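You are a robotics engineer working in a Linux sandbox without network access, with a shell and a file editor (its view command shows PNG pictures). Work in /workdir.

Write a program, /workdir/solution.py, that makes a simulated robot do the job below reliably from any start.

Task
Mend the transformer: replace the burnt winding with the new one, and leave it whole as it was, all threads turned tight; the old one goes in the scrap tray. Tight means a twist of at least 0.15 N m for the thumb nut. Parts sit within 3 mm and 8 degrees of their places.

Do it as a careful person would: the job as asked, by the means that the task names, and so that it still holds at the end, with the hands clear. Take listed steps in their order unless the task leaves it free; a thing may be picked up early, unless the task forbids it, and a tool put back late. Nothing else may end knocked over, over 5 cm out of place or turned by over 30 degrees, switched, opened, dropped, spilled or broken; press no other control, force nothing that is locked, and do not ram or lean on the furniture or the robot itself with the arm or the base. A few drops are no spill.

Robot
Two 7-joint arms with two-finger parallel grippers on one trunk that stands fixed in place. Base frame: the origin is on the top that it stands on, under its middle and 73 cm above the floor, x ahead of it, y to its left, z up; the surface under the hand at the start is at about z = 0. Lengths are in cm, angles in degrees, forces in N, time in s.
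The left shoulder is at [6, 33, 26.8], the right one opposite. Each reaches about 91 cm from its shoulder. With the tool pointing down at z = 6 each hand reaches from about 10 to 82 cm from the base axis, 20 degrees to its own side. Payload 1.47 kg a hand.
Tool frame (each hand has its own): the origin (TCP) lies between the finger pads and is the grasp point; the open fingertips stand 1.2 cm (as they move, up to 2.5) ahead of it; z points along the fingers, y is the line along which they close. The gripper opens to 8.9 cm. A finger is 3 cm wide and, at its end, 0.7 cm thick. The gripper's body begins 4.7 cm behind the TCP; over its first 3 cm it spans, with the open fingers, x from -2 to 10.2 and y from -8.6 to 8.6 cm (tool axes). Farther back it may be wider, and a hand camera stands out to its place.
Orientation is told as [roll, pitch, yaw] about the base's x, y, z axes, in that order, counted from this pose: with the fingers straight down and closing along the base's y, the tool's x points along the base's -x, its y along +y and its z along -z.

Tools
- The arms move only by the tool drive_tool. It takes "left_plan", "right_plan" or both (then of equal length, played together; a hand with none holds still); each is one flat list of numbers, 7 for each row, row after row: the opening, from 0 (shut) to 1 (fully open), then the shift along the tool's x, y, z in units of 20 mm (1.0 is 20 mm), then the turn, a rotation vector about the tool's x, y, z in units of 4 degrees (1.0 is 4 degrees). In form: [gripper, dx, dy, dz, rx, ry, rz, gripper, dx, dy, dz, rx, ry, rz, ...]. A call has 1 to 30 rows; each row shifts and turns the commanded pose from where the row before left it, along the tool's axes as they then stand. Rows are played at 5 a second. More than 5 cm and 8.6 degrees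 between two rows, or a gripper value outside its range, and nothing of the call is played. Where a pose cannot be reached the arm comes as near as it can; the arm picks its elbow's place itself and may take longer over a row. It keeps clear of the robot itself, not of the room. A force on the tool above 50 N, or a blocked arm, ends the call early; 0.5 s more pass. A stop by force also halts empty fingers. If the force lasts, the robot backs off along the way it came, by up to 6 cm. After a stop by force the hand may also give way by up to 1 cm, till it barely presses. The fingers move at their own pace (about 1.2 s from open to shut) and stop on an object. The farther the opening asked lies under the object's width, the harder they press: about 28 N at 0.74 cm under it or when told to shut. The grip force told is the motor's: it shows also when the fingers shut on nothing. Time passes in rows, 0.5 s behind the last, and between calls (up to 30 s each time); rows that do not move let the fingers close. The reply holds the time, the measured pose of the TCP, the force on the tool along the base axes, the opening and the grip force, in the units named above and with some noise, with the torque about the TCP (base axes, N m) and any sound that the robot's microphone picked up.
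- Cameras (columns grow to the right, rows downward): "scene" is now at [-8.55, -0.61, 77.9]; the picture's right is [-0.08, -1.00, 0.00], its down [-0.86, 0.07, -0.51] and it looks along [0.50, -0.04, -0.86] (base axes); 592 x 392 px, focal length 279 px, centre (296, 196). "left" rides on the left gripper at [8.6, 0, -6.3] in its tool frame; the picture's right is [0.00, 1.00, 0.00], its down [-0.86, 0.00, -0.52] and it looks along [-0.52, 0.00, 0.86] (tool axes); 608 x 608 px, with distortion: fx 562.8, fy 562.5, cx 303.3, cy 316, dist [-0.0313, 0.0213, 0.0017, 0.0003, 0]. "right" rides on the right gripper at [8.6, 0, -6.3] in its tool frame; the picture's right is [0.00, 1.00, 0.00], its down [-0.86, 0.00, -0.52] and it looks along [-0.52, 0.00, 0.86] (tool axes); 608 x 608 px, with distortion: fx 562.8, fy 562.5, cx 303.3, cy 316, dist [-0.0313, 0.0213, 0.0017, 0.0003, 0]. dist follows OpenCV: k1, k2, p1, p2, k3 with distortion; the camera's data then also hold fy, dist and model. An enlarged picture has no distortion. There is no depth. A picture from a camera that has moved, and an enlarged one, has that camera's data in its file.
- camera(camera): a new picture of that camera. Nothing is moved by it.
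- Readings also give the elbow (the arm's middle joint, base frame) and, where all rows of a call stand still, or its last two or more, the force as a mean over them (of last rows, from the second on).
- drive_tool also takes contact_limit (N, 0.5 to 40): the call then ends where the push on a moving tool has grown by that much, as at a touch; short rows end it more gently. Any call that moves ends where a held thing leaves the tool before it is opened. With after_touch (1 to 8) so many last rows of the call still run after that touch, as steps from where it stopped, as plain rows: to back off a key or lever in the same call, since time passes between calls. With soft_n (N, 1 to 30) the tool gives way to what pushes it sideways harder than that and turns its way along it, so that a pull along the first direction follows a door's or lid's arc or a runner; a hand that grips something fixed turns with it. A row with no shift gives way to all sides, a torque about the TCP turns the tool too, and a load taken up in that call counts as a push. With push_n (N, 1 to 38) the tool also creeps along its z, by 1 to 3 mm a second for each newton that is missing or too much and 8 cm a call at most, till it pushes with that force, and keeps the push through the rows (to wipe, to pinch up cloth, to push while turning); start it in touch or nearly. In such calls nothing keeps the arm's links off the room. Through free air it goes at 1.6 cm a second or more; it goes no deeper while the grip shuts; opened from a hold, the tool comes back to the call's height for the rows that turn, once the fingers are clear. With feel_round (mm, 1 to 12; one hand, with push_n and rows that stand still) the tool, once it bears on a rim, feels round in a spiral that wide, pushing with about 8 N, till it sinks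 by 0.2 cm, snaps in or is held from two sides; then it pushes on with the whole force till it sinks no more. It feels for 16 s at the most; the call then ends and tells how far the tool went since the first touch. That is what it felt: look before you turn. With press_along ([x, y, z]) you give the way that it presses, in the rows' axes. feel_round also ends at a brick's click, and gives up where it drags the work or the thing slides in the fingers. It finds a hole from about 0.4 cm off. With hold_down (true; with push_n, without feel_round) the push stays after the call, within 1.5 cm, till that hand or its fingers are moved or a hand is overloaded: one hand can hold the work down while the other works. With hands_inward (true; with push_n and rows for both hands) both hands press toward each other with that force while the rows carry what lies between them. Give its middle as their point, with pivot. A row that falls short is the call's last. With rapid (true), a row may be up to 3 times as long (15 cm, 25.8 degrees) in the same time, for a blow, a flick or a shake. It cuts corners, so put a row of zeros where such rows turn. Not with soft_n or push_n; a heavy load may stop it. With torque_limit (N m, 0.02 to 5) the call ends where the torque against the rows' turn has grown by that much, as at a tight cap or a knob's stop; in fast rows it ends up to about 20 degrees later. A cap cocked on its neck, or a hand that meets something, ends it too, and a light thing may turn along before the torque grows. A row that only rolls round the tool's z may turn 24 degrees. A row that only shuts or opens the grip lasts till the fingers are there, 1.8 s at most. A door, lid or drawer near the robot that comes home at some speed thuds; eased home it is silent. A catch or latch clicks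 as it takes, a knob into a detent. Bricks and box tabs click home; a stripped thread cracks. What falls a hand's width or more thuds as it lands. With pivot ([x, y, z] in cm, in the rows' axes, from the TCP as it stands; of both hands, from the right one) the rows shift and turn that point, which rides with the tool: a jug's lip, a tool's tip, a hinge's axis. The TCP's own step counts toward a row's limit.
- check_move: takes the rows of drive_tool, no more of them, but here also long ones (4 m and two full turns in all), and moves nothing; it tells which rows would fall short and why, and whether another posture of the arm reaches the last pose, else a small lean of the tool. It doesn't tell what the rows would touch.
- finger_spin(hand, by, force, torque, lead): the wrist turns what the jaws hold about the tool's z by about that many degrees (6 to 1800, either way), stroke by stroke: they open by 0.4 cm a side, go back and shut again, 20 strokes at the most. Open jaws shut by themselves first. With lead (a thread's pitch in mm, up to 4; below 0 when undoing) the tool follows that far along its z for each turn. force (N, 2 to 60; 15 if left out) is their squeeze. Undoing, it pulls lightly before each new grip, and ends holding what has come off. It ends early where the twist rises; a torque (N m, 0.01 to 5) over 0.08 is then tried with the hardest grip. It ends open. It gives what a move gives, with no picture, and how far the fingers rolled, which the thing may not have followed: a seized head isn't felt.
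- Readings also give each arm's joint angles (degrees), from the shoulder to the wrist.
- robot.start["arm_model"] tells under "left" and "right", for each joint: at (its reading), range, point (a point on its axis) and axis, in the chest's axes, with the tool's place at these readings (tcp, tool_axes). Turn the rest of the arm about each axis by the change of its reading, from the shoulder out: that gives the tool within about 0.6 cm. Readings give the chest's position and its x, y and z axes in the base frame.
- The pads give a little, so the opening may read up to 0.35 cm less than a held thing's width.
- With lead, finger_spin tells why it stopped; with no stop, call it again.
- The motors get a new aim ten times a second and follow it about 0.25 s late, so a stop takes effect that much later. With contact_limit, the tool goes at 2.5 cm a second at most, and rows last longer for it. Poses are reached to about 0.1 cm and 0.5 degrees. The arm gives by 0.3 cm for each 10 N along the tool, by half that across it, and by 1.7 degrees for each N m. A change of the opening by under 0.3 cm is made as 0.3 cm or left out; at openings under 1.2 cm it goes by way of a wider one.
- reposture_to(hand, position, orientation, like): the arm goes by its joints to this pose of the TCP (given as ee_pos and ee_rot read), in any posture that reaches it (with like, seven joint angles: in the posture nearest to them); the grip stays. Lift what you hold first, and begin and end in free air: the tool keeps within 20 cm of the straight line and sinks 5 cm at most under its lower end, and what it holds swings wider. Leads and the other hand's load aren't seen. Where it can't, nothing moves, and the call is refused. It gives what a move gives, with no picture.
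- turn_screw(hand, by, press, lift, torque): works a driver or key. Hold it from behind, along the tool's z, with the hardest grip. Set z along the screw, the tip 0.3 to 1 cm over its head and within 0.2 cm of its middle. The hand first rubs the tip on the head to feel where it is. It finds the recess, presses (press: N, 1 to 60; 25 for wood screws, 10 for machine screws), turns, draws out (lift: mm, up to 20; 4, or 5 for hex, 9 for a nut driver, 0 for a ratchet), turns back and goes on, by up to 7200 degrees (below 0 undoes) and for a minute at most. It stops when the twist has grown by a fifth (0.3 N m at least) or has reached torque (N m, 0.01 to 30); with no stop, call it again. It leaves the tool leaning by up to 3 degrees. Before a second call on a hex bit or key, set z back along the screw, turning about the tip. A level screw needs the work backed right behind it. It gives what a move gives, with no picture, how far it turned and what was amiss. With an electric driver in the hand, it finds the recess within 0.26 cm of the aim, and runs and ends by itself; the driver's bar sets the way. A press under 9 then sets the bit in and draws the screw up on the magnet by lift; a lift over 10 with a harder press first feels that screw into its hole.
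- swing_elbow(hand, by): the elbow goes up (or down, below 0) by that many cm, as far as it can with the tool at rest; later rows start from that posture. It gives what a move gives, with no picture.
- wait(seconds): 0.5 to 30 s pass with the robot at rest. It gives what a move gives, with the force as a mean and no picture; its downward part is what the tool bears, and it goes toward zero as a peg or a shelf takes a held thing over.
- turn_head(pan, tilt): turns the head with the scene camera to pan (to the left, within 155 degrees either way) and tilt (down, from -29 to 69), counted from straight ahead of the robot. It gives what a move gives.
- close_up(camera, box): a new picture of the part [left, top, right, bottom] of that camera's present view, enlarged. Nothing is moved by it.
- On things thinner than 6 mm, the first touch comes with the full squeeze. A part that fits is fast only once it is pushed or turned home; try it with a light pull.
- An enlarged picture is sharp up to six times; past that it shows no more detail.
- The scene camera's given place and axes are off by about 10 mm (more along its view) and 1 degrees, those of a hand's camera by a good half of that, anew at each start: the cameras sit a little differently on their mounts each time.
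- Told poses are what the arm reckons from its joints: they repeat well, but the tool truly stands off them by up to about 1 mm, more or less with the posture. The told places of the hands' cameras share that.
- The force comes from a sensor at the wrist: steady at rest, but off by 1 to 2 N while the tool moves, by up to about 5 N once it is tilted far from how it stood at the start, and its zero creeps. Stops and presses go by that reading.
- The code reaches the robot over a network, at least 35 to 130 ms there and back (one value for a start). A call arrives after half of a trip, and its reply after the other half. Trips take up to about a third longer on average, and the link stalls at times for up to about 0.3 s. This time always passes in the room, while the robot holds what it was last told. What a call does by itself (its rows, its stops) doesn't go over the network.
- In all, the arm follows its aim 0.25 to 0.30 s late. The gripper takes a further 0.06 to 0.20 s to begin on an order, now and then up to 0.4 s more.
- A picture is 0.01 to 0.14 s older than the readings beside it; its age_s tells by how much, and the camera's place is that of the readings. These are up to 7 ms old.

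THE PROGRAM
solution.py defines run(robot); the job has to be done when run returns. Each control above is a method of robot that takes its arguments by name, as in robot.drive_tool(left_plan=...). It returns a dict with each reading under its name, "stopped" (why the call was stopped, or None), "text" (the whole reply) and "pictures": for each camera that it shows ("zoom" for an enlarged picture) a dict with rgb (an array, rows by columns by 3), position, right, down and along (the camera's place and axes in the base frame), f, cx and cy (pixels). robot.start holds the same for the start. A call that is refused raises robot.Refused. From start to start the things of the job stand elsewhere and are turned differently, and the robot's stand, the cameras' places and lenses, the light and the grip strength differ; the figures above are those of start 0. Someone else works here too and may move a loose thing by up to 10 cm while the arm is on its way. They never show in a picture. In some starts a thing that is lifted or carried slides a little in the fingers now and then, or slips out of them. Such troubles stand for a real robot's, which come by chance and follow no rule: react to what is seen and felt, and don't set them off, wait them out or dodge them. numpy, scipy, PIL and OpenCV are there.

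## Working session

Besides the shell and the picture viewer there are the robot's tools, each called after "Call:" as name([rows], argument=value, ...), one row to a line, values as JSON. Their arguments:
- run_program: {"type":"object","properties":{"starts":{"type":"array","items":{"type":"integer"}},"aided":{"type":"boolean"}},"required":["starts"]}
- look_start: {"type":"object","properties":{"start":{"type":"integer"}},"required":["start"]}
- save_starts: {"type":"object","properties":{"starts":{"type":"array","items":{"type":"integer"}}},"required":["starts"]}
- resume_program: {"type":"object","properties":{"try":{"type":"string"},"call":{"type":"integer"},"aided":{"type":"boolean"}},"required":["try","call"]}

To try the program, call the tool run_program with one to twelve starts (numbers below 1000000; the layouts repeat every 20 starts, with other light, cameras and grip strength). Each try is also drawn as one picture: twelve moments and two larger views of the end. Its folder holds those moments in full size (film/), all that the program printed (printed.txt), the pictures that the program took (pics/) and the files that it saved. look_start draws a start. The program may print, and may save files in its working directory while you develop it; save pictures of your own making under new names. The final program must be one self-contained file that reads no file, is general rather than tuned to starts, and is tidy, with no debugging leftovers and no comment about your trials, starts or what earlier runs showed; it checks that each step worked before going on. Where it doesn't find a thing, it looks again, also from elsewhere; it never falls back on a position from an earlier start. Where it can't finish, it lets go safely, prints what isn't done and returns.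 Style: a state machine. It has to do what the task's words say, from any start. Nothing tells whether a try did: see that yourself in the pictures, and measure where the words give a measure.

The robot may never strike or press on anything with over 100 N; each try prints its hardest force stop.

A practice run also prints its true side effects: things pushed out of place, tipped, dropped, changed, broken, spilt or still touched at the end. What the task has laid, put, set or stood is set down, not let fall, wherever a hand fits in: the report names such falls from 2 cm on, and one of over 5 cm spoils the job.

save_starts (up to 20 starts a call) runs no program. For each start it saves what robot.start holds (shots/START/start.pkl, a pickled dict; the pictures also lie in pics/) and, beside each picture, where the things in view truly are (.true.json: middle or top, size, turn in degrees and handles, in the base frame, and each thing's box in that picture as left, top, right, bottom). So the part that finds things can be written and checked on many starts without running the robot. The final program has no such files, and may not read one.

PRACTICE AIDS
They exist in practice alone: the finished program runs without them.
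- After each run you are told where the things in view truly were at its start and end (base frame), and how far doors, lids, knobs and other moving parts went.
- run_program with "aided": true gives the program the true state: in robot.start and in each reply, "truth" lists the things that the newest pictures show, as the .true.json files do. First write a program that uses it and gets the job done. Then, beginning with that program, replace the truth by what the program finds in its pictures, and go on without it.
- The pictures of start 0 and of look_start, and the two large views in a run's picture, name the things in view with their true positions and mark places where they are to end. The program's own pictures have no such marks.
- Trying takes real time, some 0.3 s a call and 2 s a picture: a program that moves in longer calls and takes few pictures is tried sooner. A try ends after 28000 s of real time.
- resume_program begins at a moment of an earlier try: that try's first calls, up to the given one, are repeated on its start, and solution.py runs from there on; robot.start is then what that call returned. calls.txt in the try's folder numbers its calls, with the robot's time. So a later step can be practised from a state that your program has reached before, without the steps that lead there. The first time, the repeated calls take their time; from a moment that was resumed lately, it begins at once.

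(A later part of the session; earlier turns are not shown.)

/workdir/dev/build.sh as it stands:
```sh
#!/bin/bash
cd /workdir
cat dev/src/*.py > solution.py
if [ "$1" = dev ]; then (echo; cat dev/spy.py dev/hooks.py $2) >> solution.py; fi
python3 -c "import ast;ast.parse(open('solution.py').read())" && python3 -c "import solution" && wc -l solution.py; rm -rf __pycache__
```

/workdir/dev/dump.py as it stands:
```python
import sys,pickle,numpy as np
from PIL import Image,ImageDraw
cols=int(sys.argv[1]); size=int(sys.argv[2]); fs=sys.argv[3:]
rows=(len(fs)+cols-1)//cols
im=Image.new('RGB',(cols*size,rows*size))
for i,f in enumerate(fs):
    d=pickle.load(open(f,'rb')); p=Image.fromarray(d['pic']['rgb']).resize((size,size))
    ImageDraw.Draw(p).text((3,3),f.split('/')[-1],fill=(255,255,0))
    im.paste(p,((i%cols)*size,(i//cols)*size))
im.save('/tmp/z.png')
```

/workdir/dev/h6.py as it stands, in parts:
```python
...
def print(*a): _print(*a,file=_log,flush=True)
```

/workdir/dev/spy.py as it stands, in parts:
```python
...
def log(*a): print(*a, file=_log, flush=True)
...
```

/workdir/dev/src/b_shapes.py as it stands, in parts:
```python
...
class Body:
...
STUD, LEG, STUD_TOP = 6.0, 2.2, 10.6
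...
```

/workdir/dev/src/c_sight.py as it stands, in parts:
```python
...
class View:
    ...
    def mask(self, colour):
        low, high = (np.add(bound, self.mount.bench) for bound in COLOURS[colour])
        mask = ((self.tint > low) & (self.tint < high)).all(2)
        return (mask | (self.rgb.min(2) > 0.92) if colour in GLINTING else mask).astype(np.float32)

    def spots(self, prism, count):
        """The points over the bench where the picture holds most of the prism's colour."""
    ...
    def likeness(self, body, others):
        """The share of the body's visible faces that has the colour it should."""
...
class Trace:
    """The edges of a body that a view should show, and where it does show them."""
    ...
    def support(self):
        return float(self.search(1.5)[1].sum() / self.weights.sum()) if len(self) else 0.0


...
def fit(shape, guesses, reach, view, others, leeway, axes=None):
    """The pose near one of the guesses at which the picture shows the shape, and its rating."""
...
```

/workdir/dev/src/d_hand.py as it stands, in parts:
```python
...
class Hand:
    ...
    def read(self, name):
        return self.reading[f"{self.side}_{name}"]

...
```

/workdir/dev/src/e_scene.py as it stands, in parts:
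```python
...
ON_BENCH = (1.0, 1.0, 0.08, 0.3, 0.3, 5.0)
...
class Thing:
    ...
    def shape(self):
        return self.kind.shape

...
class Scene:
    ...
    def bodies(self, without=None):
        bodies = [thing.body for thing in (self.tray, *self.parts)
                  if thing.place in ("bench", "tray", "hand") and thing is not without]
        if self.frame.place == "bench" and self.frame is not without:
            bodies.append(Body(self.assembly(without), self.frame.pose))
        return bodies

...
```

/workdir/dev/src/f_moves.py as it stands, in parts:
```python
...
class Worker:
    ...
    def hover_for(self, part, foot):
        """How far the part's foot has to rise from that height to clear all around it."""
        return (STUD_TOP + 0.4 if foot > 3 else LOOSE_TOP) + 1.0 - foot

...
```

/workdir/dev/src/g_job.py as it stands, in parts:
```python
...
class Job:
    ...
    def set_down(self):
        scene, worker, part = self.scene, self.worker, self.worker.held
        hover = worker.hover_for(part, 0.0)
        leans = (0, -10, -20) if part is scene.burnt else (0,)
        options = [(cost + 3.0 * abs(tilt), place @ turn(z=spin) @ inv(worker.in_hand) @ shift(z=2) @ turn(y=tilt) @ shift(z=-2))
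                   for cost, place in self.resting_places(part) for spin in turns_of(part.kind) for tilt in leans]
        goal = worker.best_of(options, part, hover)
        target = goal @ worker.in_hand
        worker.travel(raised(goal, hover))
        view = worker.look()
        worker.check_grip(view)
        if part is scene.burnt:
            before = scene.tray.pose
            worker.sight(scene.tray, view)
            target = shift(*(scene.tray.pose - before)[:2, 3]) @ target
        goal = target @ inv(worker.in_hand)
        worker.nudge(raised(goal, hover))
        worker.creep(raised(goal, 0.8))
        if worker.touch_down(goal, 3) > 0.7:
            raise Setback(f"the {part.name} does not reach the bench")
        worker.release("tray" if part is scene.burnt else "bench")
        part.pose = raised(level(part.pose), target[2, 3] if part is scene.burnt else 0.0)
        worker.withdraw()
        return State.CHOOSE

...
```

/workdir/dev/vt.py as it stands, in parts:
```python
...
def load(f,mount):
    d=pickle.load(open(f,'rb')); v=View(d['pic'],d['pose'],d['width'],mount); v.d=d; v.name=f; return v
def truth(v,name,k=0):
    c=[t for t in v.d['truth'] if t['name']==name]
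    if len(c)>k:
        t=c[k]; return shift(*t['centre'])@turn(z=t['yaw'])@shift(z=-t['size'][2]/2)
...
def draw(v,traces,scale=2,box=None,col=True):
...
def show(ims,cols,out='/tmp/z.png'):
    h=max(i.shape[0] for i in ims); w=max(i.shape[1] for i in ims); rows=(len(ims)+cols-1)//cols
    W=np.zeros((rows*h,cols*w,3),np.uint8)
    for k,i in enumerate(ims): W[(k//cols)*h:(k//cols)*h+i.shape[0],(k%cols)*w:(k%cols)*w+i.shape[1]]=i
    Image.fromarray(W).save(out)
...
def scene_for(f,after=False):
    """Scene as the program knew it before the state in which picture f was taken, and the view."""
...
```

View /tmp/z.png

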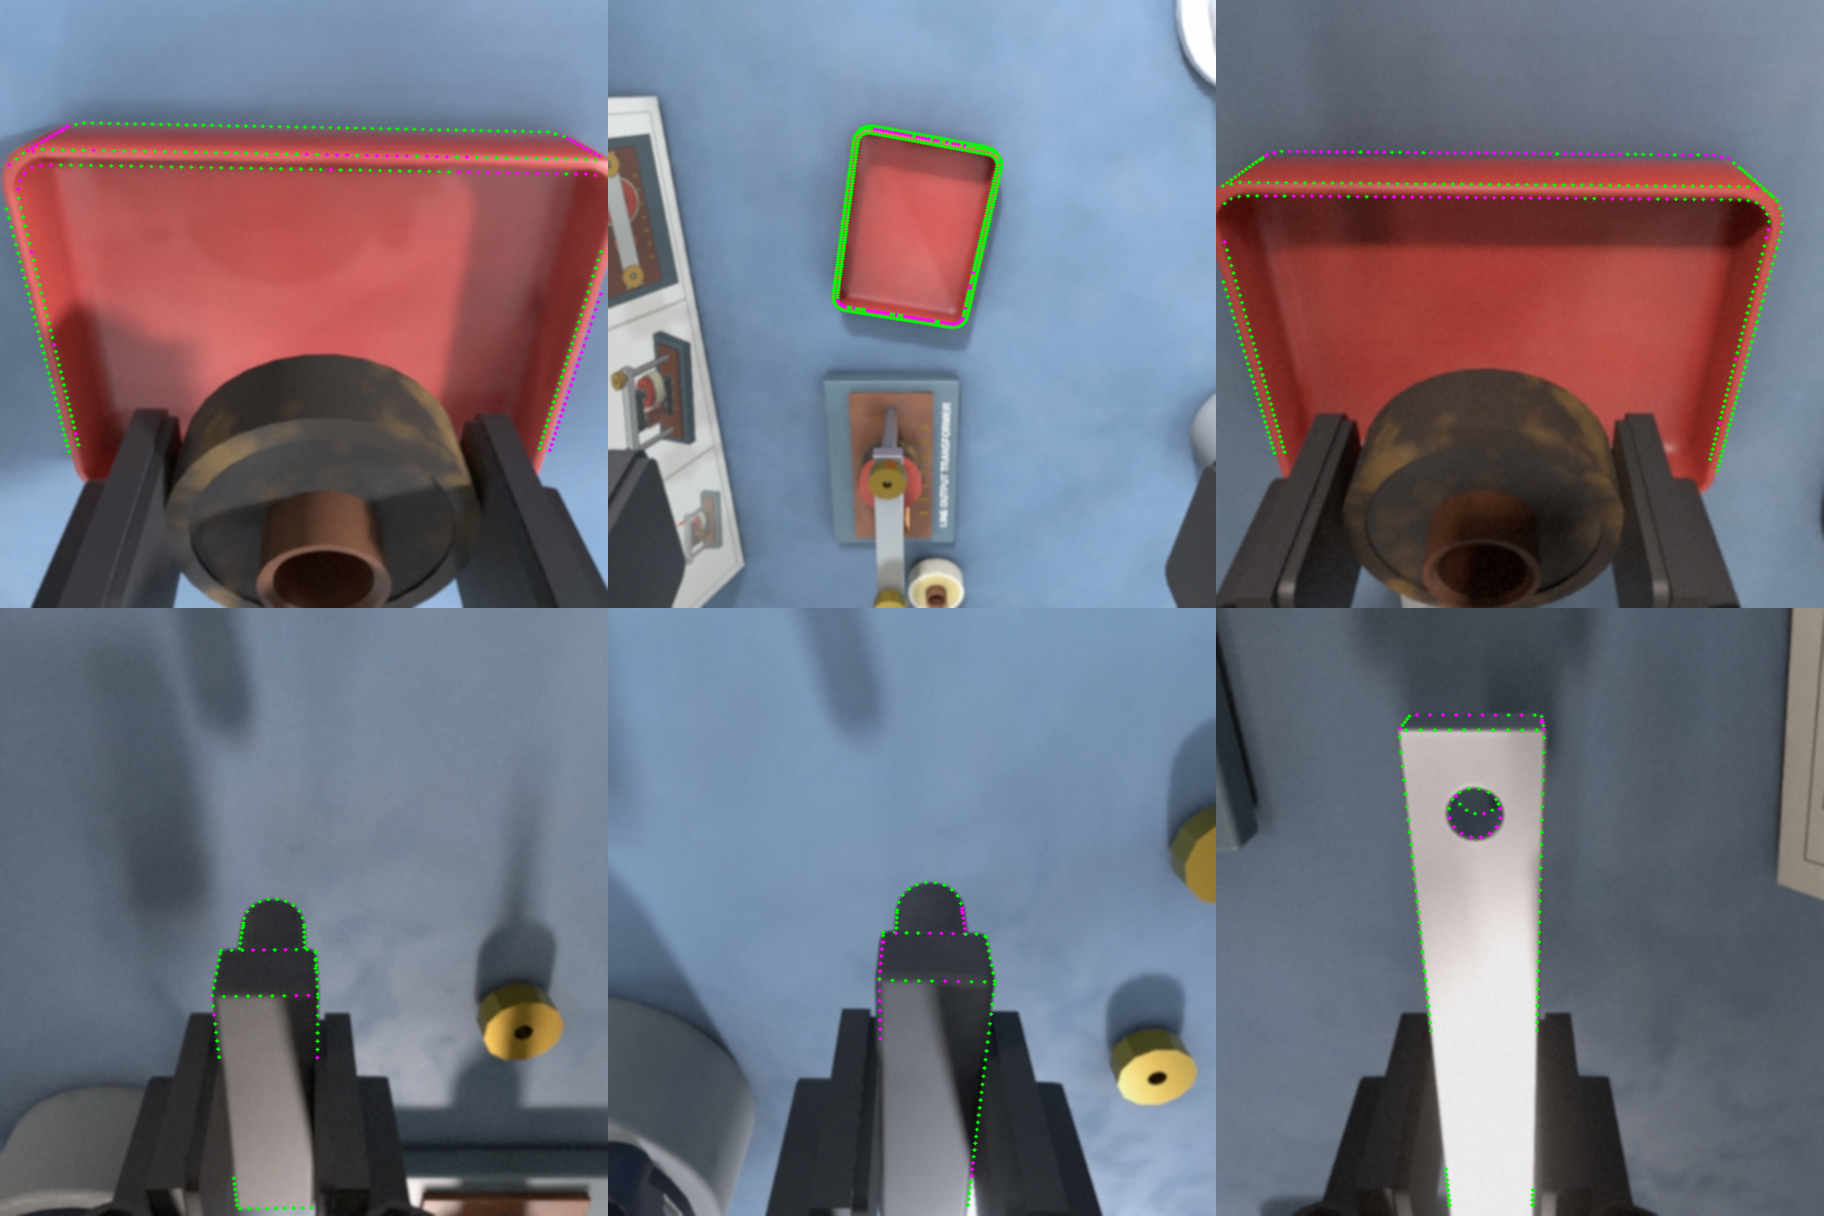

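```bash
cd /workdir && python3 - <<'E'
s=open('dev/src/g_job.py').read()
s=s.replace("hover = worker.hover_for(part, 0.0)\n","hover = STUD_TOP + 1.0 if part is scene.burnt else worker.hover_for(part, 0.0)\n")
open('dev/src/g_job.py','w').write(s)
E
dev/build.sh dev
```

```text
1483 solution.py
```

Call:
run_program(starts=[0,2,3,4,5,14,16,18], aided=true)

```text
start 0: the program ran to its end; ended at 865 s after 421 calls; force stops 0; side effects: none; picture: runs/024_start0/film.png
truly, at the start (base frame, cm): copper coil middle [15.8, 5.2, 5.1], turned -90.0 degrees; new winding middle [15.6, -15.8, 1.7], turned -136.0 degrees; red insulating collar middle [15.8, 0.8, 6.3], turned -90.0 degrees; upper ferrite core middle [15.8, 3.0, 6.8], turned -90.0 degrees; clamp bar middle [15.8, 3.0, 9.1], turned -90.0 degrees; thumb nut middle [15.8, 9.0, 10.3], turned -90.0 degrees; thumb nut middle [15.8, -3.0, 10.3], turned -90.0 degrees; burnt winding middle [15.8, 0.8, 5.1], turned -90.0 degrees; leaflet middle [38.6, 9.5, 13.3], turned -77.0 degrees; black valve middle [24.8, -58.0, 6.3], turned -105.0 degrees
truly, at the end (base frame, cm): copper coil middle [15.6, 5.1, 5.1], turned -90.0 degrees; new winding middle [15.7, 0.7, 5.1], turned -105.0 degrees; red insulating collar middle [15.7, 0.7, 6.3], turned -106.0 degrees; upper ferrite core middle [15.6, 2.9, 6.8], turned -90.0 degrees; clamp bar middle [15.7, 3.0, 9.1], turned -90.0 degrees; thumb nut middle [15.6, 8.9, 10.3], turned -71.0 degrees; thumb nut middle [15.7, -3.1, 10.3], turned -74.0 degrees; burnt winding middle [26.7, -27.9, 2.1], turned -133.0 degrees; scrap top [26.6, -27.9, 0.4], turned -103.0 degrees; scrap tray middle [26.6, -27.9, 1.3], turned -103.0 degrees; leaflet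 middle [38.6, 9.5, 13.3], turned -77.0 degrees; transformer frame middle [15.7, 2.9, 5.3], turned -90.0 degrees

start 2: the program ran to its end; ended at 865 s after 491 calls; force stops 0; side effects: none; picture: runs/024_start2/film.png
truly, at the start (base frame, cm): copper coil middle [30.8, 20.2, 5.1], turned -90.0 degrees; new winding middle [36.3, 2.3, 1.7], turned 156.0 degrees; red insulating collar middle [30.8, 15.8, 6.3], turned -90.0 degrees; upper ferrite core middle [30.8, 18.0, 6.8], turned -90.0 degrees; clamp bar middle [30.8, 18.0, 9.1], turned -90.0 degrees; thumb nut middle [30.8, 24.0, 10.3], turned -90.0 degrees; thumb nut middle [30.8, 12.0, 10.3], turned -90.0 degrees; burnt winding middle [30.8, 15.8, 5.1], turned -90.0 degrees; scrap top [19.5, -13.0, 0.4], turned -78.0 degrees; leaflet middle [55.0, 27.5, 13.3], turned -84.0 degrees; transformer frame middle [30.8, 18.0, 5.3], turned -90.0 degrees; scrap tray middle [19.5, -13.0, 1.3], turned -78.0 degrees
truly, at the end (base frame, cm): copper coil middle [30.8, 20.2, 5.1], turned -90.0 degrees; new winding middle [30.8, 15.8, 5.1], turned 157.0 degrees; red insulating collar middle [30.8, 15.8, 6.3], turned -89.0 degrees; upper ferrite core middle [25.5, 2.4, 1.8], turned -78.0 degrees; clamp bar middle [11.0, 13.1, 0.5], turned -90.0 degrees; thumb nut middle [19.1, 17.1, 0.7], turned -173.0 degrees; thumb nut middle [19.1, 9.1, 0.7], turned -163.0 degrees; burnt winding middle [19.5, -13.1, 2.1], turned -49.0 degrees; scrap top [19.5, -13.0, 0.4], turned -78.0 degrees; scrap tray middle [19.5, -13.0, 1.3], turned -78.0 degrees; red valve middle [30.0, -37.0, 4.6], turned -130.0 degrees; white top cap middle [30.8, -30.0, 0.9], turned 90.0 degrees; green valve middle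 [36.6, -37.0, 5.4], turned -45.0 degrees; red valve middle [26.8, -43.0, 4.6], turned -65.0 degrees; red valve middle [33.3, -43.0, 4.6], turned -80.0 degrees; black valve middle [39.8, -43.0, 6.3], turned -105.0 degrees
pick: the upper core slipped out
search: the upper core is not to be seen
search: the upper core is not to be seen
search: the upper core is not to be seen
search: the upper core is not to be seen
search: the upper core is not to be seen
search: the upper core is not to be seen
search: the upper core is not to be seen
not done

start 3: the program ran to its end; ended at 872 s after 462 calls; force stops 0; side effects: none; picture: runs/024_start3/film.png
truly, at the start (base frame, cm): copper coil middle [30.8, 10.2, 5.1], turned -90.0 degrees; new winding middle [38.4, -9.3, 1.7], turned -91.0 degrees; red insulating collar middle [30.8, 5.8, 6.3], turned -90.0 degrees; upper ferrite core middle [30.8, 8.0, 6.8], turned -90.0 degrees; clamp bar middle [30.8, 8.0, 9.1], turned -90.0 degrees; thumb nut middle [30.8, 14.0, 10.3], turned -90.0 degrees; thumb nut middle [30.8, 2.0, 10.3], turned -90.0 degrees; burnt winding middle [30.8, 5.8, 5.1], turned -90.0 degrees; scrap top [14.7, -1.9, 0.4], turned -169.0 degrees; transformer frame middle [30.8, 8.0, 5.3], turned -90.0 degrees; leaflet middle [56.0, 19.8, 13.3], turned -105.0 degrees; scrap tray middle [14.7, -1.9, 1.3], turned -169.0 degrees
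truly, at the end (base frame, cm): copper coil middle [30.5, 10.0, 5.1], turned -90.0 degrees; new winding middle [30.5, 5.6, 5.1], turned 44.0 degrees; red insulating collar middle [30.5, 5.5, 6.3], turned -90.0 degrees; upper ferrite core middle [30.5, 7.8, 6.8], turned -90.0 degrees; clamp bar middle [30.5, 7.8, 9.1], turned -90.0 degrees; thumb nut middle [30.5, 13.8, 10.3], turned -84.0 degrees; thumb nut middle [30.5, 1.8, 10.3], turned 110.0 degrees; burnt winding middle [14.7, -1.9, 2.1], turned -138.0 degrees; scrap top [14.7, -1.8, 0.4], turned -169.0 degrees; scrap tray middle [14.7, -1.8, 1.3], turned -169.0 degrees; transformer frame middle [30.5, 7.8, 5.3], turned -90.0 degrees; white top cap middle [30.8, -40.0, 0.9], turned 90.0 degrees; red valve middle [30.0, -47.0, 4.6], turned -130.0 degrees
pick: the new winding is not where it was

start 4: the program ran to its end; ended at 610 s after 352 calls; force stops 0; side effects: none; picture: runs/024_start4/film.png
truly, at the start (base frame, cm): copper coil middle [30.8, 5.2, 5.1], turned -90.0 degrees; new winding middle [11.7, -2.1, 1.7], turned 9.0 degrees; red insulating collar middle [30.8, 0.8, 6.3], turned -90.0 degrees; upper ferrite core middle [30.8, 3.0, 6.8], turned -90.0 degrees; clamp bar middle [30.8, 3.0, 9.1], turned -90.0 degrees; thumb nut middle [30.8, 9.0, 10.3], turned -90.0 degrees; thumb nut middle [30.8, -3.0, 10.3], turned -90.0 degrees; burnt winding middle [30.8, 0.8, 5.1], turned -90.0 degrees; scrap top [37.0, -15.1, 0.4], turned -113.0 degrees; scrap tray middle [37.0, -15.1, 1.3], turned -113.0 degrees; leaflet middle [58.6, -4.4, 13.3], turned -94.0 degrees; transformer frame middle [30.8, 3.0, 5.3], turned -90.0 degrees; white top cap middle [30.8, -45.0,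 0.9], turned 90.0 degrees; green valve middle [36.6, -52.0, 5.4], turned -45.0 degrees; red valve middle [30.0, -52.0, 4.6], turned -130.0 degrees; black valve middle [39.8, -58.0, 6.3], turned -105.0 degrees
truly, at the end (base frame, cm): copper coil middle [30.9, 5.2, 5.1], turned -90.0 degrees; new winding middle [30.8, 0.8, 5.1], turned 56.0 degrees; red insulating collar middle [30.7, 0.8, 6.3], turned -74.0 degrees; upper ferrite core middle [30.8, 3.0, 6.8], turned -91.0 degrees; clamp bar middle [25.3, 13.7, 0.5], turned -137.0 degrees; thumb nut middle [18.9, 3.0, 0.7], turned -167.0 degrees; thumb nut middle [18.8, 11.1, 0.7], turned -149.0 degrees; burnt winding middle [37.0, -15.1, 2.1], turned -79.0 degrees; scrap top [37.0, -15.1, 0.4], turned -113.0 degrees; scrap tray middle [37.0, -15.1, 1.3], turned -113.0 degrees; transformer frame middle [30.8, 3.0, 5.3], turned -90.0 degrees; leaflet middle [58.6, -4.4, 13.3], turned -94.0 degrees
set_down: the clamp bar slipped out
pick: no way to the place for the clamp bar
pick: no way to the place for the clamp bar
pick: no way to the place for the clamp bar
pick: no way to the place for the clamp bar
pick: no way to the place for the clamp bar
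pick: no way to the place for the clamp bar
pick: no way to the place for the clamp bar
not done

start 5: the program ran to its end; ended at 960 s after 555 calls; force stops 0; side effects: none; picture: runs/024_start5/film.png
truly, at the start (base frame, cm): copper coil middle [30.8, 10.2, 5.1], turned -90.0 degrees; new winding middle [19.2, 11.0, 1.7], turned -75.0 degrees; red insulating collar middle [30.8, 5.8, 6.3], turned -90.0 degrees; upper ferrite core middle [30.8, 8.0, 6.8], turned -90.0 degrees; clamp bar middle [30.8, 8.0, 9.1], turned -90.0 degrees; thumb nut middle [30.8, 14.0, 10.3], turned -90.0 degrees; thumb nut middle [30.8, 2.0, 10.3], turned -90.0 degrees; burnt winding middle [30.8, 5.8, 5.1], turned -90.0 degrees; scrap top [23.4, -13.1, 0.4], turned 94.0 degrees; leaflet middle [54.4, 21.1, 13.3], turned -108.0 degrees; scrap tray middle [23.4, -13.1, 1.3], turned 94.0 degrees; transformer frame middle [30.8, 8.0, 5.3], turned -90.0 degrees; white top cap middle [30.8, -40.0, 0.9], turned 90.0 degrees
truly, at the end (base frame, cm): copper coil middle [30.8, 10.2, 5.1], turned -90.0 degrees; new winding middle [30.8, 5.8, 5.1], turned -169.0 degrees; red insulating collar middle [30.8, 5.8, 6.3], turned -91.0 degrees; upper ferrite core middle [30.8, 8.1, 6.8], turned -90.0 degrees; clamp bar middle [30.8, 8.1, 9.1], turned -90.0 degrees; thumb nut middle [30.8, 14.0, 10.3], turned -149.0 degrees; thumb nut middle [30.8, 2.0, 10.3], turned 56.0 degrees; burnt winding middle [23.4, -13.1, 2.1], turned -56.0 degrees; scrap top [23.4, -13.1, 0.4], turned 94.0 degrees; scrap tray middle [23.4, -13.1, 1.3], turned 94.0 degrees; transformer frame middle [30.8, 8.0, 5.3], turned -90.0 degrees; white top cap middle [30.8, -40.0, 0.9],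 turned 90.0 degrees; red valve middle [30.0, -47.0, 4.6], turned -130.0 degrees

start 14: the program ran to its end; ended at 202 s after 121 calls; force stops 0; side effects: none; picture: runs/024_start14/film.png
truly, at the start (base frame, cm): copper coil middle [20.8, 20.2, 5.1], turned -90.0 degrees; new winding middle [6.5, 11.6, 1.7], turned 142.0 degrees; red insulating collar middle [20.8, 15.8, 6.3], turned -90.0 degrees; upper ferrite core middle [20.8, 18.0, 6.8], turned -90.0 degrees; clamp bar middle [20.8, 18.0, 9.1], turned -90.0 degrees; thumb nut middle [20.8, 24.0, 10.3], turned -90.0 degrees; thumb nut middle [20.8, 12.0, 10.3], turned -90.0 degrees; burnt winding middle [20.8, 15.8, 5.1], turned -90.0 degrees; scrap top [19.2, -15.8, 0.4], turned -97.0 degrees; leaflet middle [46.8, 17.7, 13.3], turned -83.0 degrees; transformer frame middle [20.8, 18.0, 5.3], turned -90.0 degrees
truly, at the end (base frame, cm): copper coil middle [20.8, 20.2, 5.1], turned -90.0 degrees; new winding middle [6.5, 11.6, 1.7], turned 142.0 degrees; red insulating collar middle [20.8, 15.8, 6.3], turned -90.0 degrees; upper ferrite core middle [20.8, 18.0, 6.8], turned -90.0 degrees; clamp bar middle [20.8, 18.0, 9.1], turned -90.0 degrees; thumb nut middle [20.8, 24.0, 10.3], turned -90.0 degrees; thumb nut middle [20.8, 12.0, 10.3], turned -90.0 degrees; burnt winding middle [20.8, 15.8, 5.1], turned -90.0 degrees; scrap top [19.2, -15.8, 0.4], turned -97.0 degrees; scrap tray middle [19.2, -15.8, 1.3], turned -97.0 degrees; green valve middle [26.6, -37.0, 5.4], turned -45.0 degrees; red valve middle [20.0, -37.0, 4.6], turned -130.0 degrees; white top cap middle [20.8, -30.0, 0.9], turned 90.0 degrees; black valve middle [29.8, -43.0, 6.3], turned -105.0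 degrees; red valve middle [23.3, -43.0, 4.6], turned -80.0 degrees; red valve middle [16.8, -43.0, 4.6], turned -65.0 degrees
unscrew: no way to the place for the second thumb nut
unscrew: no way to the place for the second thumb nut
unscrew: no way to the place for the second thumb nut
unscrew: no way to the place for the second thumb nut
unscrew: no way to the place for the second thumb nut
unscrew: no way to the place for the second thumb nut
unscrew: no way to the place for the second thumb nut
not done

start 16: the program ran to its end; ended at 859 s after 432 calls; force stops 0; side effects: none; picture: runs/024_start16/film.png
truly, at the start (base frame, cm): copper coil middle [30.8, -4.8, 5.1], turned -90.0 degrees; new winding middle [37.1, -23.1, 1.7], turned 86.0 degrees; red insulating collar middle [30.8, -9.2, 6.3], turned -90.0 degrees; upper ferrite core middle [30.8, -7.0, 6.8], turned -90.0 degrees; clamp bar middle [30.8, -7.0, 9.1], turned -90.0 degrees; thumb nut middle [30.8, -1.0, 10.3], turned -90.0 degrees; thumb nut middle [30.8, -13.0, 10.3], turned -90.0 degrees; burnt winding middle [30.8, -9.2, 5.1], turned -90.0 degrees; scrap top [19.5, -27.1, 0.4], turned -19.0 degrees; leaflet middle [56.8, 1.9, 13.3], turned -87.0 degrees; transformer frame middle [30.8, -7.0, 5.3], turned -90.0 degrees; valve stand middle [33.3, -65.0, 1.2], turned -90.0 degrees; scrap tray middle [19.5, -27.1, 1.3], turned -19.0 degrees
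truly, at the end (base frame, cm): copper coil middle [30.6, -4.8, 5.1], turned -91.0 degrees; new winding middle [30.6, -9.2, 5.1], turned 164.0 degrees; red insulating collar middle [30.5, -9.2, 6.3], turned -76.0 degrees; upper ferrite core middle [30.6, -7.0, 6.8], turned -90.0 degrees; clamp bar middle [30.6, -7.0, 9.1], turned -90.0 degrees; thumb nut middle [30.7, -1.0, 10.3], turned -78.0 degrees; thumb nut middle [30.6, -13.0, 10.3], turned -91.0 degrees; burnt winding middle [20.7, -27.6, 2.1], turned -165.0 degrees; scrap top [19.5, -27.1, 0.4], turned -19.0 degrees; transformer frame middle [30.6, -7.0, 5.3], turned -91.0 degrees; scrap tray middle [19.5, -27.1, 1.3], turned -19.0 degrees; leaflet middle [56.8, 1.9, 13.3], turned -87.0 degrees
set_down: the burnt winding does not reach the bench

start 18: the program ran to its end; ended at 977 s after 555 calls; force stops 0; side effects: none; picture: runs/024_start18/film.png
truly, at the start (base frame, cm): copper coil middle [25.8, 15.2, 5.1], turned -90.0 degrees; new winding middle [29.6, -4.3, 1.7], turned 67.0 degrees; red insulating collar middle [25.8, 10.8, 6.3], turned -90.0 degrees; upper ferrite core middle [25.8, 13.0, 6.8], turned -90.0 degrees; clamp bar middle [25.8, 13.0, 9.1], turned -90.0 degrees; thumb nut middle [25.8, 19.0, 10.3], turned -90.0 degrees; thumb nut middle [25.8, 7.0, 10.3], turned -90.0 degrees; burnt winding middle [25.8, 10.8, 5.1], turned -90.0 degrees; scrap top [29.0, -20.7, 0.4], turned -81.0 degrees; leaflet middle [45.4, 12.4, 13.3], turned -92.0 degrees; scrap tray middle [29.0, -20.7, 1.3], turned -81.0 degrees; transformer frame middle [25.8, 13.0, 5.3], turned -90.0 degrees
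truly, at the end (base frame, cm): copper coil middle [25.7, 15.2, 5.1], turned -90.0 degrees; new winding middle [25.6, 10.8, 5.1], turned -53.0 degrees; red insulating collar middle [25.5, 10.8, 6.3], turned -101.0 degrees; upper ferrite core middle [25.6, 13.0, 6.8], turned -91.0 degrees; clamp bar middle [25.6, 13.0, 9.1], turned -90.0 degrees; thumb nut middle [25.7, 19.0, 10.3], turned -141.0 degrees; thumb nut middle [25.7, 7.0, 10.3], turned -15.0 degrees; burnt winding middle [29.0, -20.7, 2.1], turned -52.0 degrees; scrap top [29.0, -20.7, 0.4], turned -81.0 degrees; scrap tray middle [29.0, -20.7, 1.3], turned -81.0 degrees; white top cap middle [25.8, -35.0, 0.9], turned 90.0 degrees; green valve middle [31.6, -42.0, 5.4], turned -45.0 degrees; red valve middle [25.0, -42.0, 4.6], turned -130.0 degrees; leaflet middle [45.4, 12.4, 13.3], turned -92.0 degrees; black valve middle [34.8, -48.0, 6.3], turned -105.0 degrees; red valve middle [28.3, -48.0, 4.6], turned -80.0 degrees
set_down: the first thumb nut slipped out
```

```bash
cd /workdir && cat > dev/ev.sh <<'E'
#!/bin/bash
# ev.sh RUNDIR BEFORE AFTER [N]: log lines round the first N setbacks
grep -v 'check_move' $1/log.txt | grep -B${2:-6} -A${3:-6} -m${4:-1} '^!!' | sed -E 's/ J=\[[^]]*\]//; s/ M=\[[^]]*\]//' | cut -c1-${5:-330}
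E
chmod +x dev/ev.sh; for s in 2 4 18; do echo "--- $s"; dev/ev.sh runs/024_start$s 6 10; done
```

```text
--- 2
253 camera v030_pick
   # confirm True [0.76] upper core mid=[25.10,0.86,1.64] yaw=-89.5 lean=0.3 TRUE [25.2, 1.0, 1.8] yaw=-90.0 tilt=0 err=[-0.10,-0.14,-0.16]
254 D {right: 2} t=462.9 p=[25.09,0.93,9.23] r=[0.2,-0.1,-89.6] F=[-0.3,-0.6,0.1] w=3.08 g=0.1 
255 D {right: 10, contact_limit: 6} t=465.5 p=[25.1,0.89,4.7] r=[-0.3,0.0,-89.1] F=[-0.1,-0.4,0.2] w=3.08 g=0.1 
256 D {right: 1} t=466.9 p=[25.09,0.89,4.7] r=[-0.3,0.0,-89.1] F=[-0.3,-0.6,0.4] w=1.79 g=27.9 
257 D {right: 5} t=468.3 p=[25.16,0.93,9.39] r=[-0.3,0.1,-89.1] F=[0.0,-0.4,-0.1] w=0.0 g=19.1 stopped in row 5 (right hand): the held thing left the tool; the commanded pose is now the measured one
!! setback the upper core slipped out
== recover upper core call=257 real=310
258 D {right: 1} t=469.7 p=[25.15,0.93,9.38] r=[-0.3,0.1,-89.1] F=[-0.1,-0.5,0.0] w=3.28 g=0.0 
259 D {right: 2} t=470.7 p=[25.18,0.89,9.89] r=[-0.3,0.1,-89.1] F=[-0.1,-0.5,0.0] w=3.28 g=0.1 
== search upper core call=259 real=311
261 D {right: 14} t=474.2 p=[24.32,3.82,34.41] r=[0.1,7.8,-74.5] F=[-1.1,-0.1,0.5] w=3.28 g=0.0 
262 camera v031_search
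   # candidates upper core 0.6s [0.0, 0.0, 0.0, 0.0, 0.0, 0.0] []
264 D {right: 21} t=479.9 p=[27.98,1.74,34.39] r=[0.0,8.0,-164.4] F=[-0.6,-0.7,-0.2] w=3.28 g=0.1 
265 camera v032_search
   # candidates upper core 2.4s [0.46, 0.46, 0.46, 0.41, 0.41, 0.39] []
--- 4
158 D {right: 1} t=314.0 p=[30.86,3.11,11.17] r=[-0.1,0.0,-89.7] F=[0.3,0.4,0.5] w=2.0 g=28.0 
159 D {right: 5, contact_limit: 12} t=315.6 p=[30.85,3.08,13.71] r=[-0.1,0.0,-89.7] F=[0.0,0.8,-0.7] w=2.0 g=27.6 
160 D {right: 2} t=316.6 p=[30.84,3.07,14.63] r=[-0.1,0.0,-89.7] F=[-0.1,0.6,-0.6] w=2.0 g=28.2 
== set_down clamp bar call=160 real=245
   # best 0.3s [30.98,19.00,2.65] [-179.93,0.40] wrist 64 room 3.02
162 D {right: 22} t=319.8 p=[30.99,12.34,14.66] r=[0.0,0.1,-141.8] F=[-0.1,0.5,-0.1] w=0.0 g=20.8 stopped in row 11 (right hand): the held thing left the tool; the commanded pose is now the measured one
!! setback the clamp bar slipped out
== recover clamp bar call=162 real=247
163 D {right: 1} t=321.2 p=[30.98,12.36,14.66] r=[0.0,0.1,-141.8] F=[0.1,0.4,0.0] w=3.28 g=0.0 
164 D {right: 2} t=322.2 p=[30.98,12.38,15.18] r=[0.0,0.1,-141.8] F=[0.0,0.5,-0.2] w=3.28 g=0.0 
== search clamp bar call=164 real=248
166 D {right: 14} t=325.7 p=[33.89,13.15,34.44] r=[-0.2,7.9,-163.8] F=[0.2,0.7,0.3] w=3.28 g=0.1 
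167 camera v017_search
   # candidates clamp bar 2.5s [0.37, 0.36, 0.35, 0.31, 0.31, 0.3] []
169 D {right: 21} t=333.3 p=[30.17,15.26,34.4] r=[0.2,7.8,-73.9] F=[0.1,0.5,0.1] w=3.28 g=0.0 
170 camera v018_search
   # candidates clamp bar 2.7s [0.92, 0.92, 0.79, 0.59, 0.58, 0.54] ['clamp bar mid=[25.35,13.74,0.51] yaw=42.9 lean=0.3 TRUE [25.3, 13.7, 0.5] yaw=-137.0 tilt=0 err=[0.05,0.04,0.01]', 'clamp bar mid=[25.35,13.74,0.51] yaw=42.9 lean=0.3 TRUE [25.3, 13.7, 0.5] yaw=-137.0 tilt=0 err=[0.05,0.04,0.01]']
--- 18
== set_down first thumb nut call=206 real=273
   # best 2.1s [13.00,5.00,2.79] [-86.32,-0.04] wrist -14 room 2.04
208 D {right: 24} t=380.6 p=[12.96,4.99,7.42] r=[0.2,0.0,-86.1] F=[-0.2,0.4,0.5] w=1.87 g=0.8 
209 camera v015_set_down
   # grip False [0.0, 0.35] in_hand [0.00,-0.00,2.79] tilt [-0.04,0.10] first thumb nut mid=[12.97,4.99,5.33] yaw=-44.8 lean=0.1 TRUE [13.0, 5.1, 1.2] yaw=-79.0 tilt=0 err=[-0.03,-0.11,4.13]
210 D {right: 2} t=381.5 p=[12.97,4.98,7.42] r=[0.2,-0.1,-86.1] F=[-0.3,0.5,0.5] w=0.0 g=22.6 stopped in row 1 (right hand): the held thing left the tool; the commanded pose is now the measured one
!! setback the first thumb nut slipped out
== recover first thumb nut call=210 real=281
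211 D {right: 1} t=382.9 p=[12.97,4.98,7.41] r=[0.2,-0.1,-86.1] F=[-0.3,0.6,0.6] w=3.28 g=0.1 
212 D {right: 2} t=383.9 p=[12.96,4.97,7.97] r=[0.2,-0.1,-86.1] F=[-0.3,0.4,0.7] w=3.28 g=0.1 
== search first thumb nut call=212 real=282
214 D {right: 17} t=388.1 p=[11.25,7.41,34.38] r=[0.0,8.0,-55.5] F=[-0.5,0.3,0.4] w=3.28 g=0.1 
215 camera v016_search
   # candidates first thumb nut 1.8s [0.84, 0.84, 0.8, 0.79, 0.74, 0.72] ['first thumb nut mid=[12.94,5.13,0.69] yaw=0.3 lean=0.1 TRUE [13.0, 5.1, 0.7] yaw=-79.0 tilt=0 err=[-0.06,0.03,-0.01]', 'first thumb nut mid=[12.94,5.13,0.69] yaw=0.3 lean=0.1 TRUE [13.0, 5.1, 0.7] yaw=-79.0 tilt=0 err=[-0.06,0.03,-0.01]']
217 D {right: 6} t=391.9 p=[11.24,7.55,34.37] r=[0.0,7.9,-55.5] F=[-0.3,0.0,0.5] w=3.28 g=0.0 
218 camera v017_search
   # confirm True [0.83] first thumb nut mid=[12.93,5.13,0.68] yaw=0.6 lean=0.2 TRUE [13.0, 5.1, 0.7] yaw=-79.0 tilt=0 err=[-0.07,0.03,-0.02]
```

```bash
cd /workdir && python3 dev/dump.py 4 400 runs/024_start2/v03[0-4]* runs/024_start4/v01[78]* runs/024_start18/v015*; python3 - <<'E'
import pickle
for f in ('runs/024_start2/v032_search.pkl','runs/024_start4/v018_search.pkl'):
    print([t for t in pickle.load(open(f,'rb'))['truth'] if 'core' in t['name'] or 'bar' in t['name']])
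E
for s in 3 14 16; do echo "--- $s"; dev/ev.sh runs/024_start$s 7 4; done
```

```text
[{'name': 'upper ferrite core', 'centre': [25.5, 2.4, 1.8], 'size': [6.2, 1.8, 3.6], 'yaw': -78.0, 'tilt': 0, 'foot_top_z': [0.0, 3.6]}, {'name': 'clamp bar', 'centre': [11.0, 13.1, 0.5], 'size': [14.4, 2.0, 1.0], 'yaw': -90.0, 'tilt': 0, 'foot_top_z': [0.0, 1.0]}]
[{'name': 'upper ferrite core', 'centre': [30.8, 3.0, 6.8], 'size': [6.2, 1.8, 3.6], 'yaw': -90.0, 'tilt': 0, 'foot_top_z': [5.0, 8.6]}, {'name': 'clamp bar', 'centre': [25.3, 13.7, 0.5], 'size': [14.4, 2.0, 1.0], 'yaw': -137.0, 'tilt': 0, 'foot_top_z': [0.0, 1.0]}]
--- 3
251 D {right: 1} t=448.3 p=[14.58,-1.88,3.54] r=[-0.3,-0.1,-168.8] F=[-0.6,0.6,0.4] w=6.47 g=0.0 
252 D {right: 4} t=449.7 p=[14.6,-1.84,6.64] r=[-0.3,-0.1,-168.8] F=[-0.6,0.7,0.2] w=6.47 g=0.1 
== pick new winding call=252 real=309
   # best 0.3s [38.38,-9.38,3.20] [165.56,-0.00] wrist 51 room 3.04
254 D {right: 13} t=453.3 p=[38.39,-9.41,7.75] r=[-0.1,-0.2,165.6] F=[-0.8,0.6,0.5] w=6.47 g=0.1 
255 camera v024_pick
   # confirm False [0.0] new winding mid=[38.38,-9.38,1.77] yaw=0.6 lean=0.1 TRUE [47.2, -9.3, 1.7] yaw=-92.0 tilt=0 err=[-8.82,-0.08,0.07]
!! setback the new winding is not where it was
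== recover new winding call=255 real=311
256 D {right: 2} t=454.5 p=[38.44,-9.36,8.25] r=[-0.1,-0.2,165.6] F=[-0.6,0.4,0.3] w=6.47 g=0.0 
== search new winding call=256 real=312
258 D {right: 13} t=457.8 p=[41.23,-9.79,34.35] r=[0.2,8.2,171.3] F=[-0.6,0.9,0.5] w=6.47 g=0.1 
--- 14
== search new winding call=32 real=97
   # candidates new winding 8.5s [0.9, 0.89, 0.88, 0.84, 0.77, 0.65] ['new winding mid=[6.43,11.53,1.74] yaw=-0.0 lean=0.1 TRUE [6.5, 11.6, 1.7] yaw=142.0 tilt=0 err=[-0.07,-0.07,0.04]', 'new winding mid=[6.47,11.53,1.76] yaw=-0.3 lean=0.1 TRUE [6.5, 11.6, 1.7] yaw=142.0 tilt=0 err=[-0.03,-0.07,0.06]']
34 D {right: 15} t=86.6 p=[8.8,9.84,34.45] r=[0.1,7.9,144.6] F=[-0.6,0.4,0.3] w=8.89 g=0.0 
35 camera v011_search
   # confirm True [0.83] new winding mid=[6.46,11.52,1.79] yaw=-0.5 lean=0.2 TRUE [6.5, 11.6, 1.7] yaw=142.0 tilt=0 err=[-0.04,-0.08,0.09]
== unscrew second thumb nut call=35 real=123
   # span (-45, 135)
!! setback no way to the place for the second thumb nut
== recover second thumb nut call=36 real=123
37 D {right: 2} t=88.6 p=[8.79,9.83,35.01] r=[0.1,7.9,144.6] F=[-0.4,0.3,0.3] w=3.82 g=0.1 
39 D {right: 10} t=91.3 p=[22.67,15.63,34.43] r=[-0.2,7.8,128.7] F=[-0.3,0.3,0.4] w=3.82 g=0.0 
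40 camera v012_recover
--- 16
211 camera v023_set_down
   # grip True [0.76] in_hand [0.02,-0.04,3.23] tilt [-0.25,-0.08] burnt winding mid=[20.92,-27.55,13.68] yaw=-168.2 lean=9.5 TRUE [21.0, -27.6, 13.7] yaw=-168.0 tilt=9 err=[-0.08,0.05,-0.02]
   # confirm True [0.6] scrap tray mid=[19.42,-27.10,1.25] yaw=161.8 lean=0.6 TRUE [19.5, -27.1, 1.3] yaw=-19.0 tilt=0 err=[-0.08,0.00,-0.05]
212 D {right: 2} t=416.6 p=[21.18,-27.73,15.23] r=[-0.2,-10.3,161.5] F=[-0.3,0.0,-1.5] w=5.15 g=27.2 
213 D {right: 22, contact_limit: 6} t=422.8 p=[21.29,-27.73,4.54] r=[-0.4,-10.1,161.4] F=[-0.4,0.1,-1.1] w=5.07 g=26.2 
214 D {right: 6, contact_limit: 3} t=423.9 p=[21.29,-27.72,4.38] r=[-0.5,-10.1,161.4] F=[-0.2,-0.2,-0.2] w=5.07 g=25.9 stopped in row 3 (right hand): the force on the tool changed by as much as was asked; the commanded pose now lies on the row's line, as far along as the tool got
   # touch burnt winding above 0.72
!! setback the burnt winding does not reach the bench
== recover burnt winding call=214 real=304
215 D {right: 4} t=425.3 p=[21.26,-27.73,8.25] r=[-0.7,-10.3,161.5] F=[-0.3,-0.1,-1.2] w=5.07 g=25.6 
== set_down burnt winding call=215 real=305
   # best 1.6s [21.15,-27.74,3.59] [161.75,-10.31] wrist 37 room 1.50
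```

View /tmp/z.png

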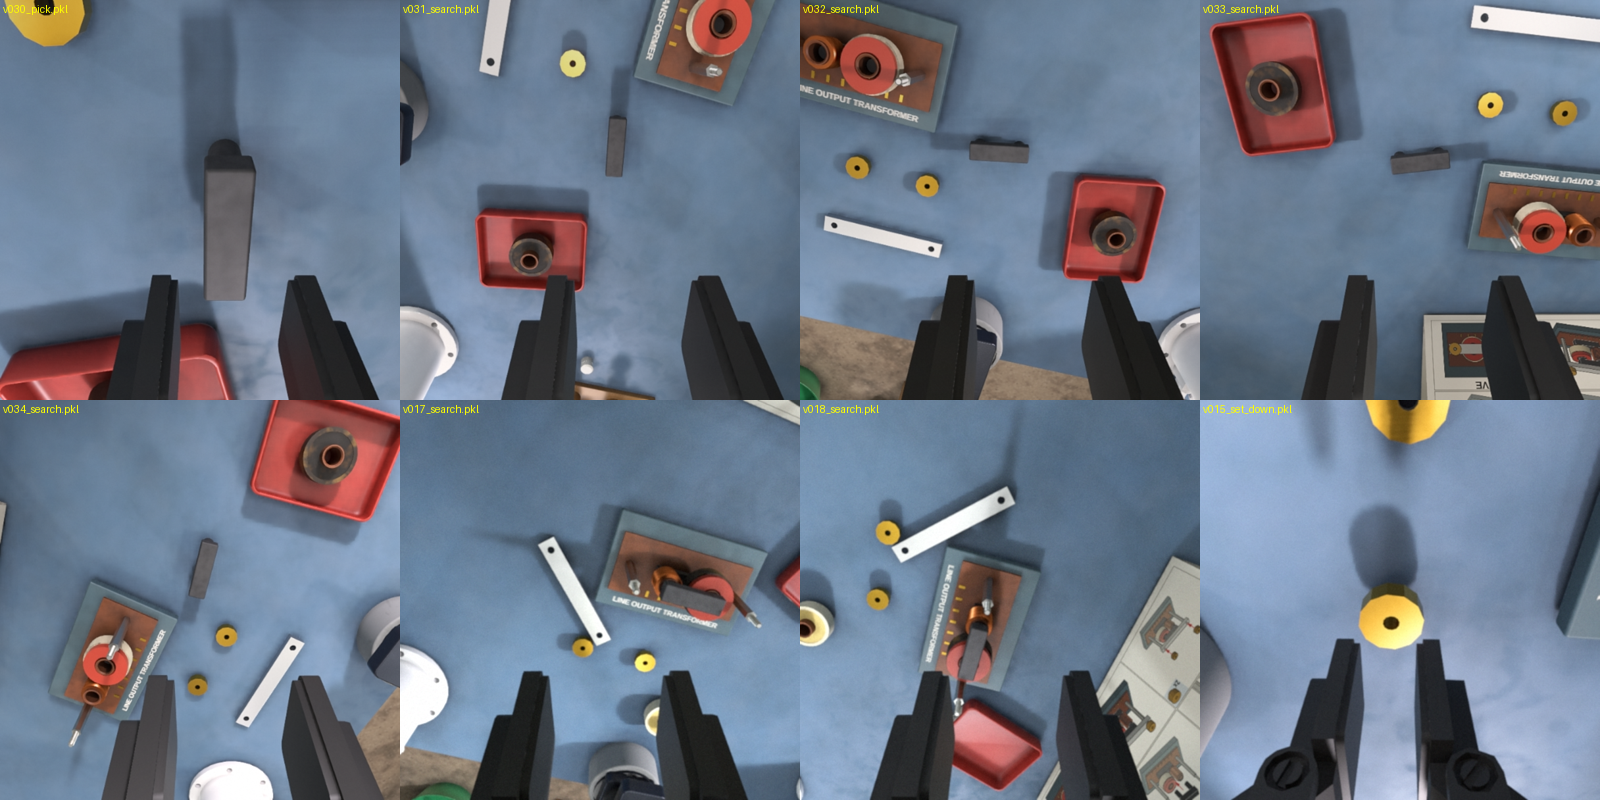

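```bash
cd /workdir && head -9 runs/024_start14/log.txt | cut -c1-260; grep check_move runs/024_start14/log.txt | cut -c1-420 | sed -n '7,14p'; cat > /tmp/t.py <<'E'
exec(open('/workdir/dev/vt.py').read())
ims=[]
for f in ('024_start2/v031_search','024_start2/v032_search','024_start2/v033_search'):
    S,v=scene_for('/workdir/runs/'+f+'.pkl'); t=S.cover[1]
    P,m=fit(t.shape,[truth(v,'upper ferrite core')],0.8,v,S.bodies(t),ON_BENCH); b=Body(t.shape,P); tr=Trace(b,v,S.bodies(t)); print(f,m,tr.support(),v.likeness(b,S.bodies(t)),v.spots(t.shape[0],12)[:,:2].round(0).tolist())
    im=draw(v,[tr],1); im[v.mask('grey')>0,0]=255; ims.append(im)
show(ims,3)
E
python3 /tmp/t.py
```

```text
== stow  call=0 real=0
1 D {left: 3} t=1.2 p=[40.85,49.34,37.0] r=[0.1,-0.1,0.0] F=[0.0,0.3,0.3] M=[-0.04,0.0,0.0] w=8.89 g=0.1 J=[-68,-22,34,111,12,88,143] 
2 D {left: 3} t=2.4 p=[33.09,45.67,36.99] r=[0.0,-0.1,0.0] F=[0.0,0.0,-0.2] M=[-0.01,0.02,0.01] w=8.89 g=0.1 J=[-65,-40,26,124,16,93,136] 
3 D {right: 1} t=3.3 p=[46.07,4.27,37.08] r=[0.0,0.0,0.1] F=[-0.2,0.3,0.4] M=[-0.04,-0.02,0.0] w=8.89 g=0.1 J=[37,16,8,74,-2,91,-136] 
4 D {right: 7} t=6.0 p=[27.95,-12.58,37.0] r=[-0.1,0.1,0.0] F=[-0.2,0.0,0.2] M=[0.0,-0.02,0.0] w=8.89 g=0.0 J=[35,-34,5,124,3,90,-140] 
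5 reposture_to {hand: left, position: [15.0, 62.0, 38.0], orientation: [0.0, -1.2722218725854067e-14, -109.99999999999997], like: [-147.75854060106002, 0.0, 75, 95.0, 0.0, 90.0, -2.7585406010600764]} t=9.7 p=[14.98,61.97,37.99] r=[0.2,-0.1,-109.8] F=[0.0,0.2,0
6 D {left: 5} t=11.4 p=[20.13,78.02,38.05] r=[-0.3,0.1,-110.1] F=[-0.3,0.1,-0.1] M=[-0.01,-0.04,0.0] w=8.89 g=0.0 J=[-90,0,17,92,0,88,-3] 
7 reposture_to {hand: right, position: [26.0, -16.0, 36.0], orientation: [0.0, 11.999999999999991, -89.99999999999999], like: [40.36453657309736, 0.0, 0.0, 95.0, 0.0, 90.0, -49.635463426902675]} t=13.8 p=[26.0,-15.98,36.03] r=[0.0,12.2,-90.0] F=[0.0,-0.3,0.3] 
== survey  call=7 real=4
36 check_move {right: 16}  right hand would fall short: row 10, 11, 12, 13, 14, 16 (row 10: the arm would meet the other arm; short by 0.9 cm and 0.0 degrees; another posture of the arm reaches the last pose)
38 check_move {right: 10}  every row is in reach
41 check_move {right: 19}  every row is in reach
44 check_move {right: 21}  every row is in reach
47 check_move {right: 19}  every row is in reach
50 check_move {right: 30}  right hand would fall short: row 17, 18, 19, 20, 21, 22, 23, 24, 25, 26, 27, 28, 29, 30 (row 17: the arm would meet the other arm; short by 0.4 cm and 15.0 degrees; another posture of the arm reaches the last pose)
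52 check_move {right: 6}  every row is in reach
55 check_move {right: 19}  every row is in reach
024_start2/v031_search 0.896319578583966 0.896319578583966 0.9883227348327637 [[46.0, -20.0], [46.0, -21.0], [46.0, -20.0], [46.0, -20.0], [47.0, -21.0], [47.0, -21.0], [47.0, -21.0], [47.0, -21.0], [46.0, -21.0], [47.0, -21.0], [47.0, -21.0], [46.0, -21.0]]
024_start2/v032_search 0.8829815369443963 0.8829815369443963 0.9770618677139282 [[-7.0, 11.0], [-8.0, 12.0], [-8.0, 11.0], [-8.0, 11.0], [-9.0, 11.0], [-8.0, 11.0], [-8.0, 11.0], [-8.0, 12.0], [-7.0, 12.0], [-8.0, 12.0], [-7.0, 11.0], [-7.0, 11.0]]
024_start2/v033_search 0.8964938974798572 0.8964938974798572 0.9748443365097046 [[52.0, -5.0], [54.0, -5.0], [54.0, -4.0], [55.0, -4.0], [54.0, -5.0], [54.0, -4.0], [54.0, -5.0], [55.0, -5.0], [54.0, -4.0], [53.0, -4.0], [53.0, -5.0], [53.0, -4.0]]
```

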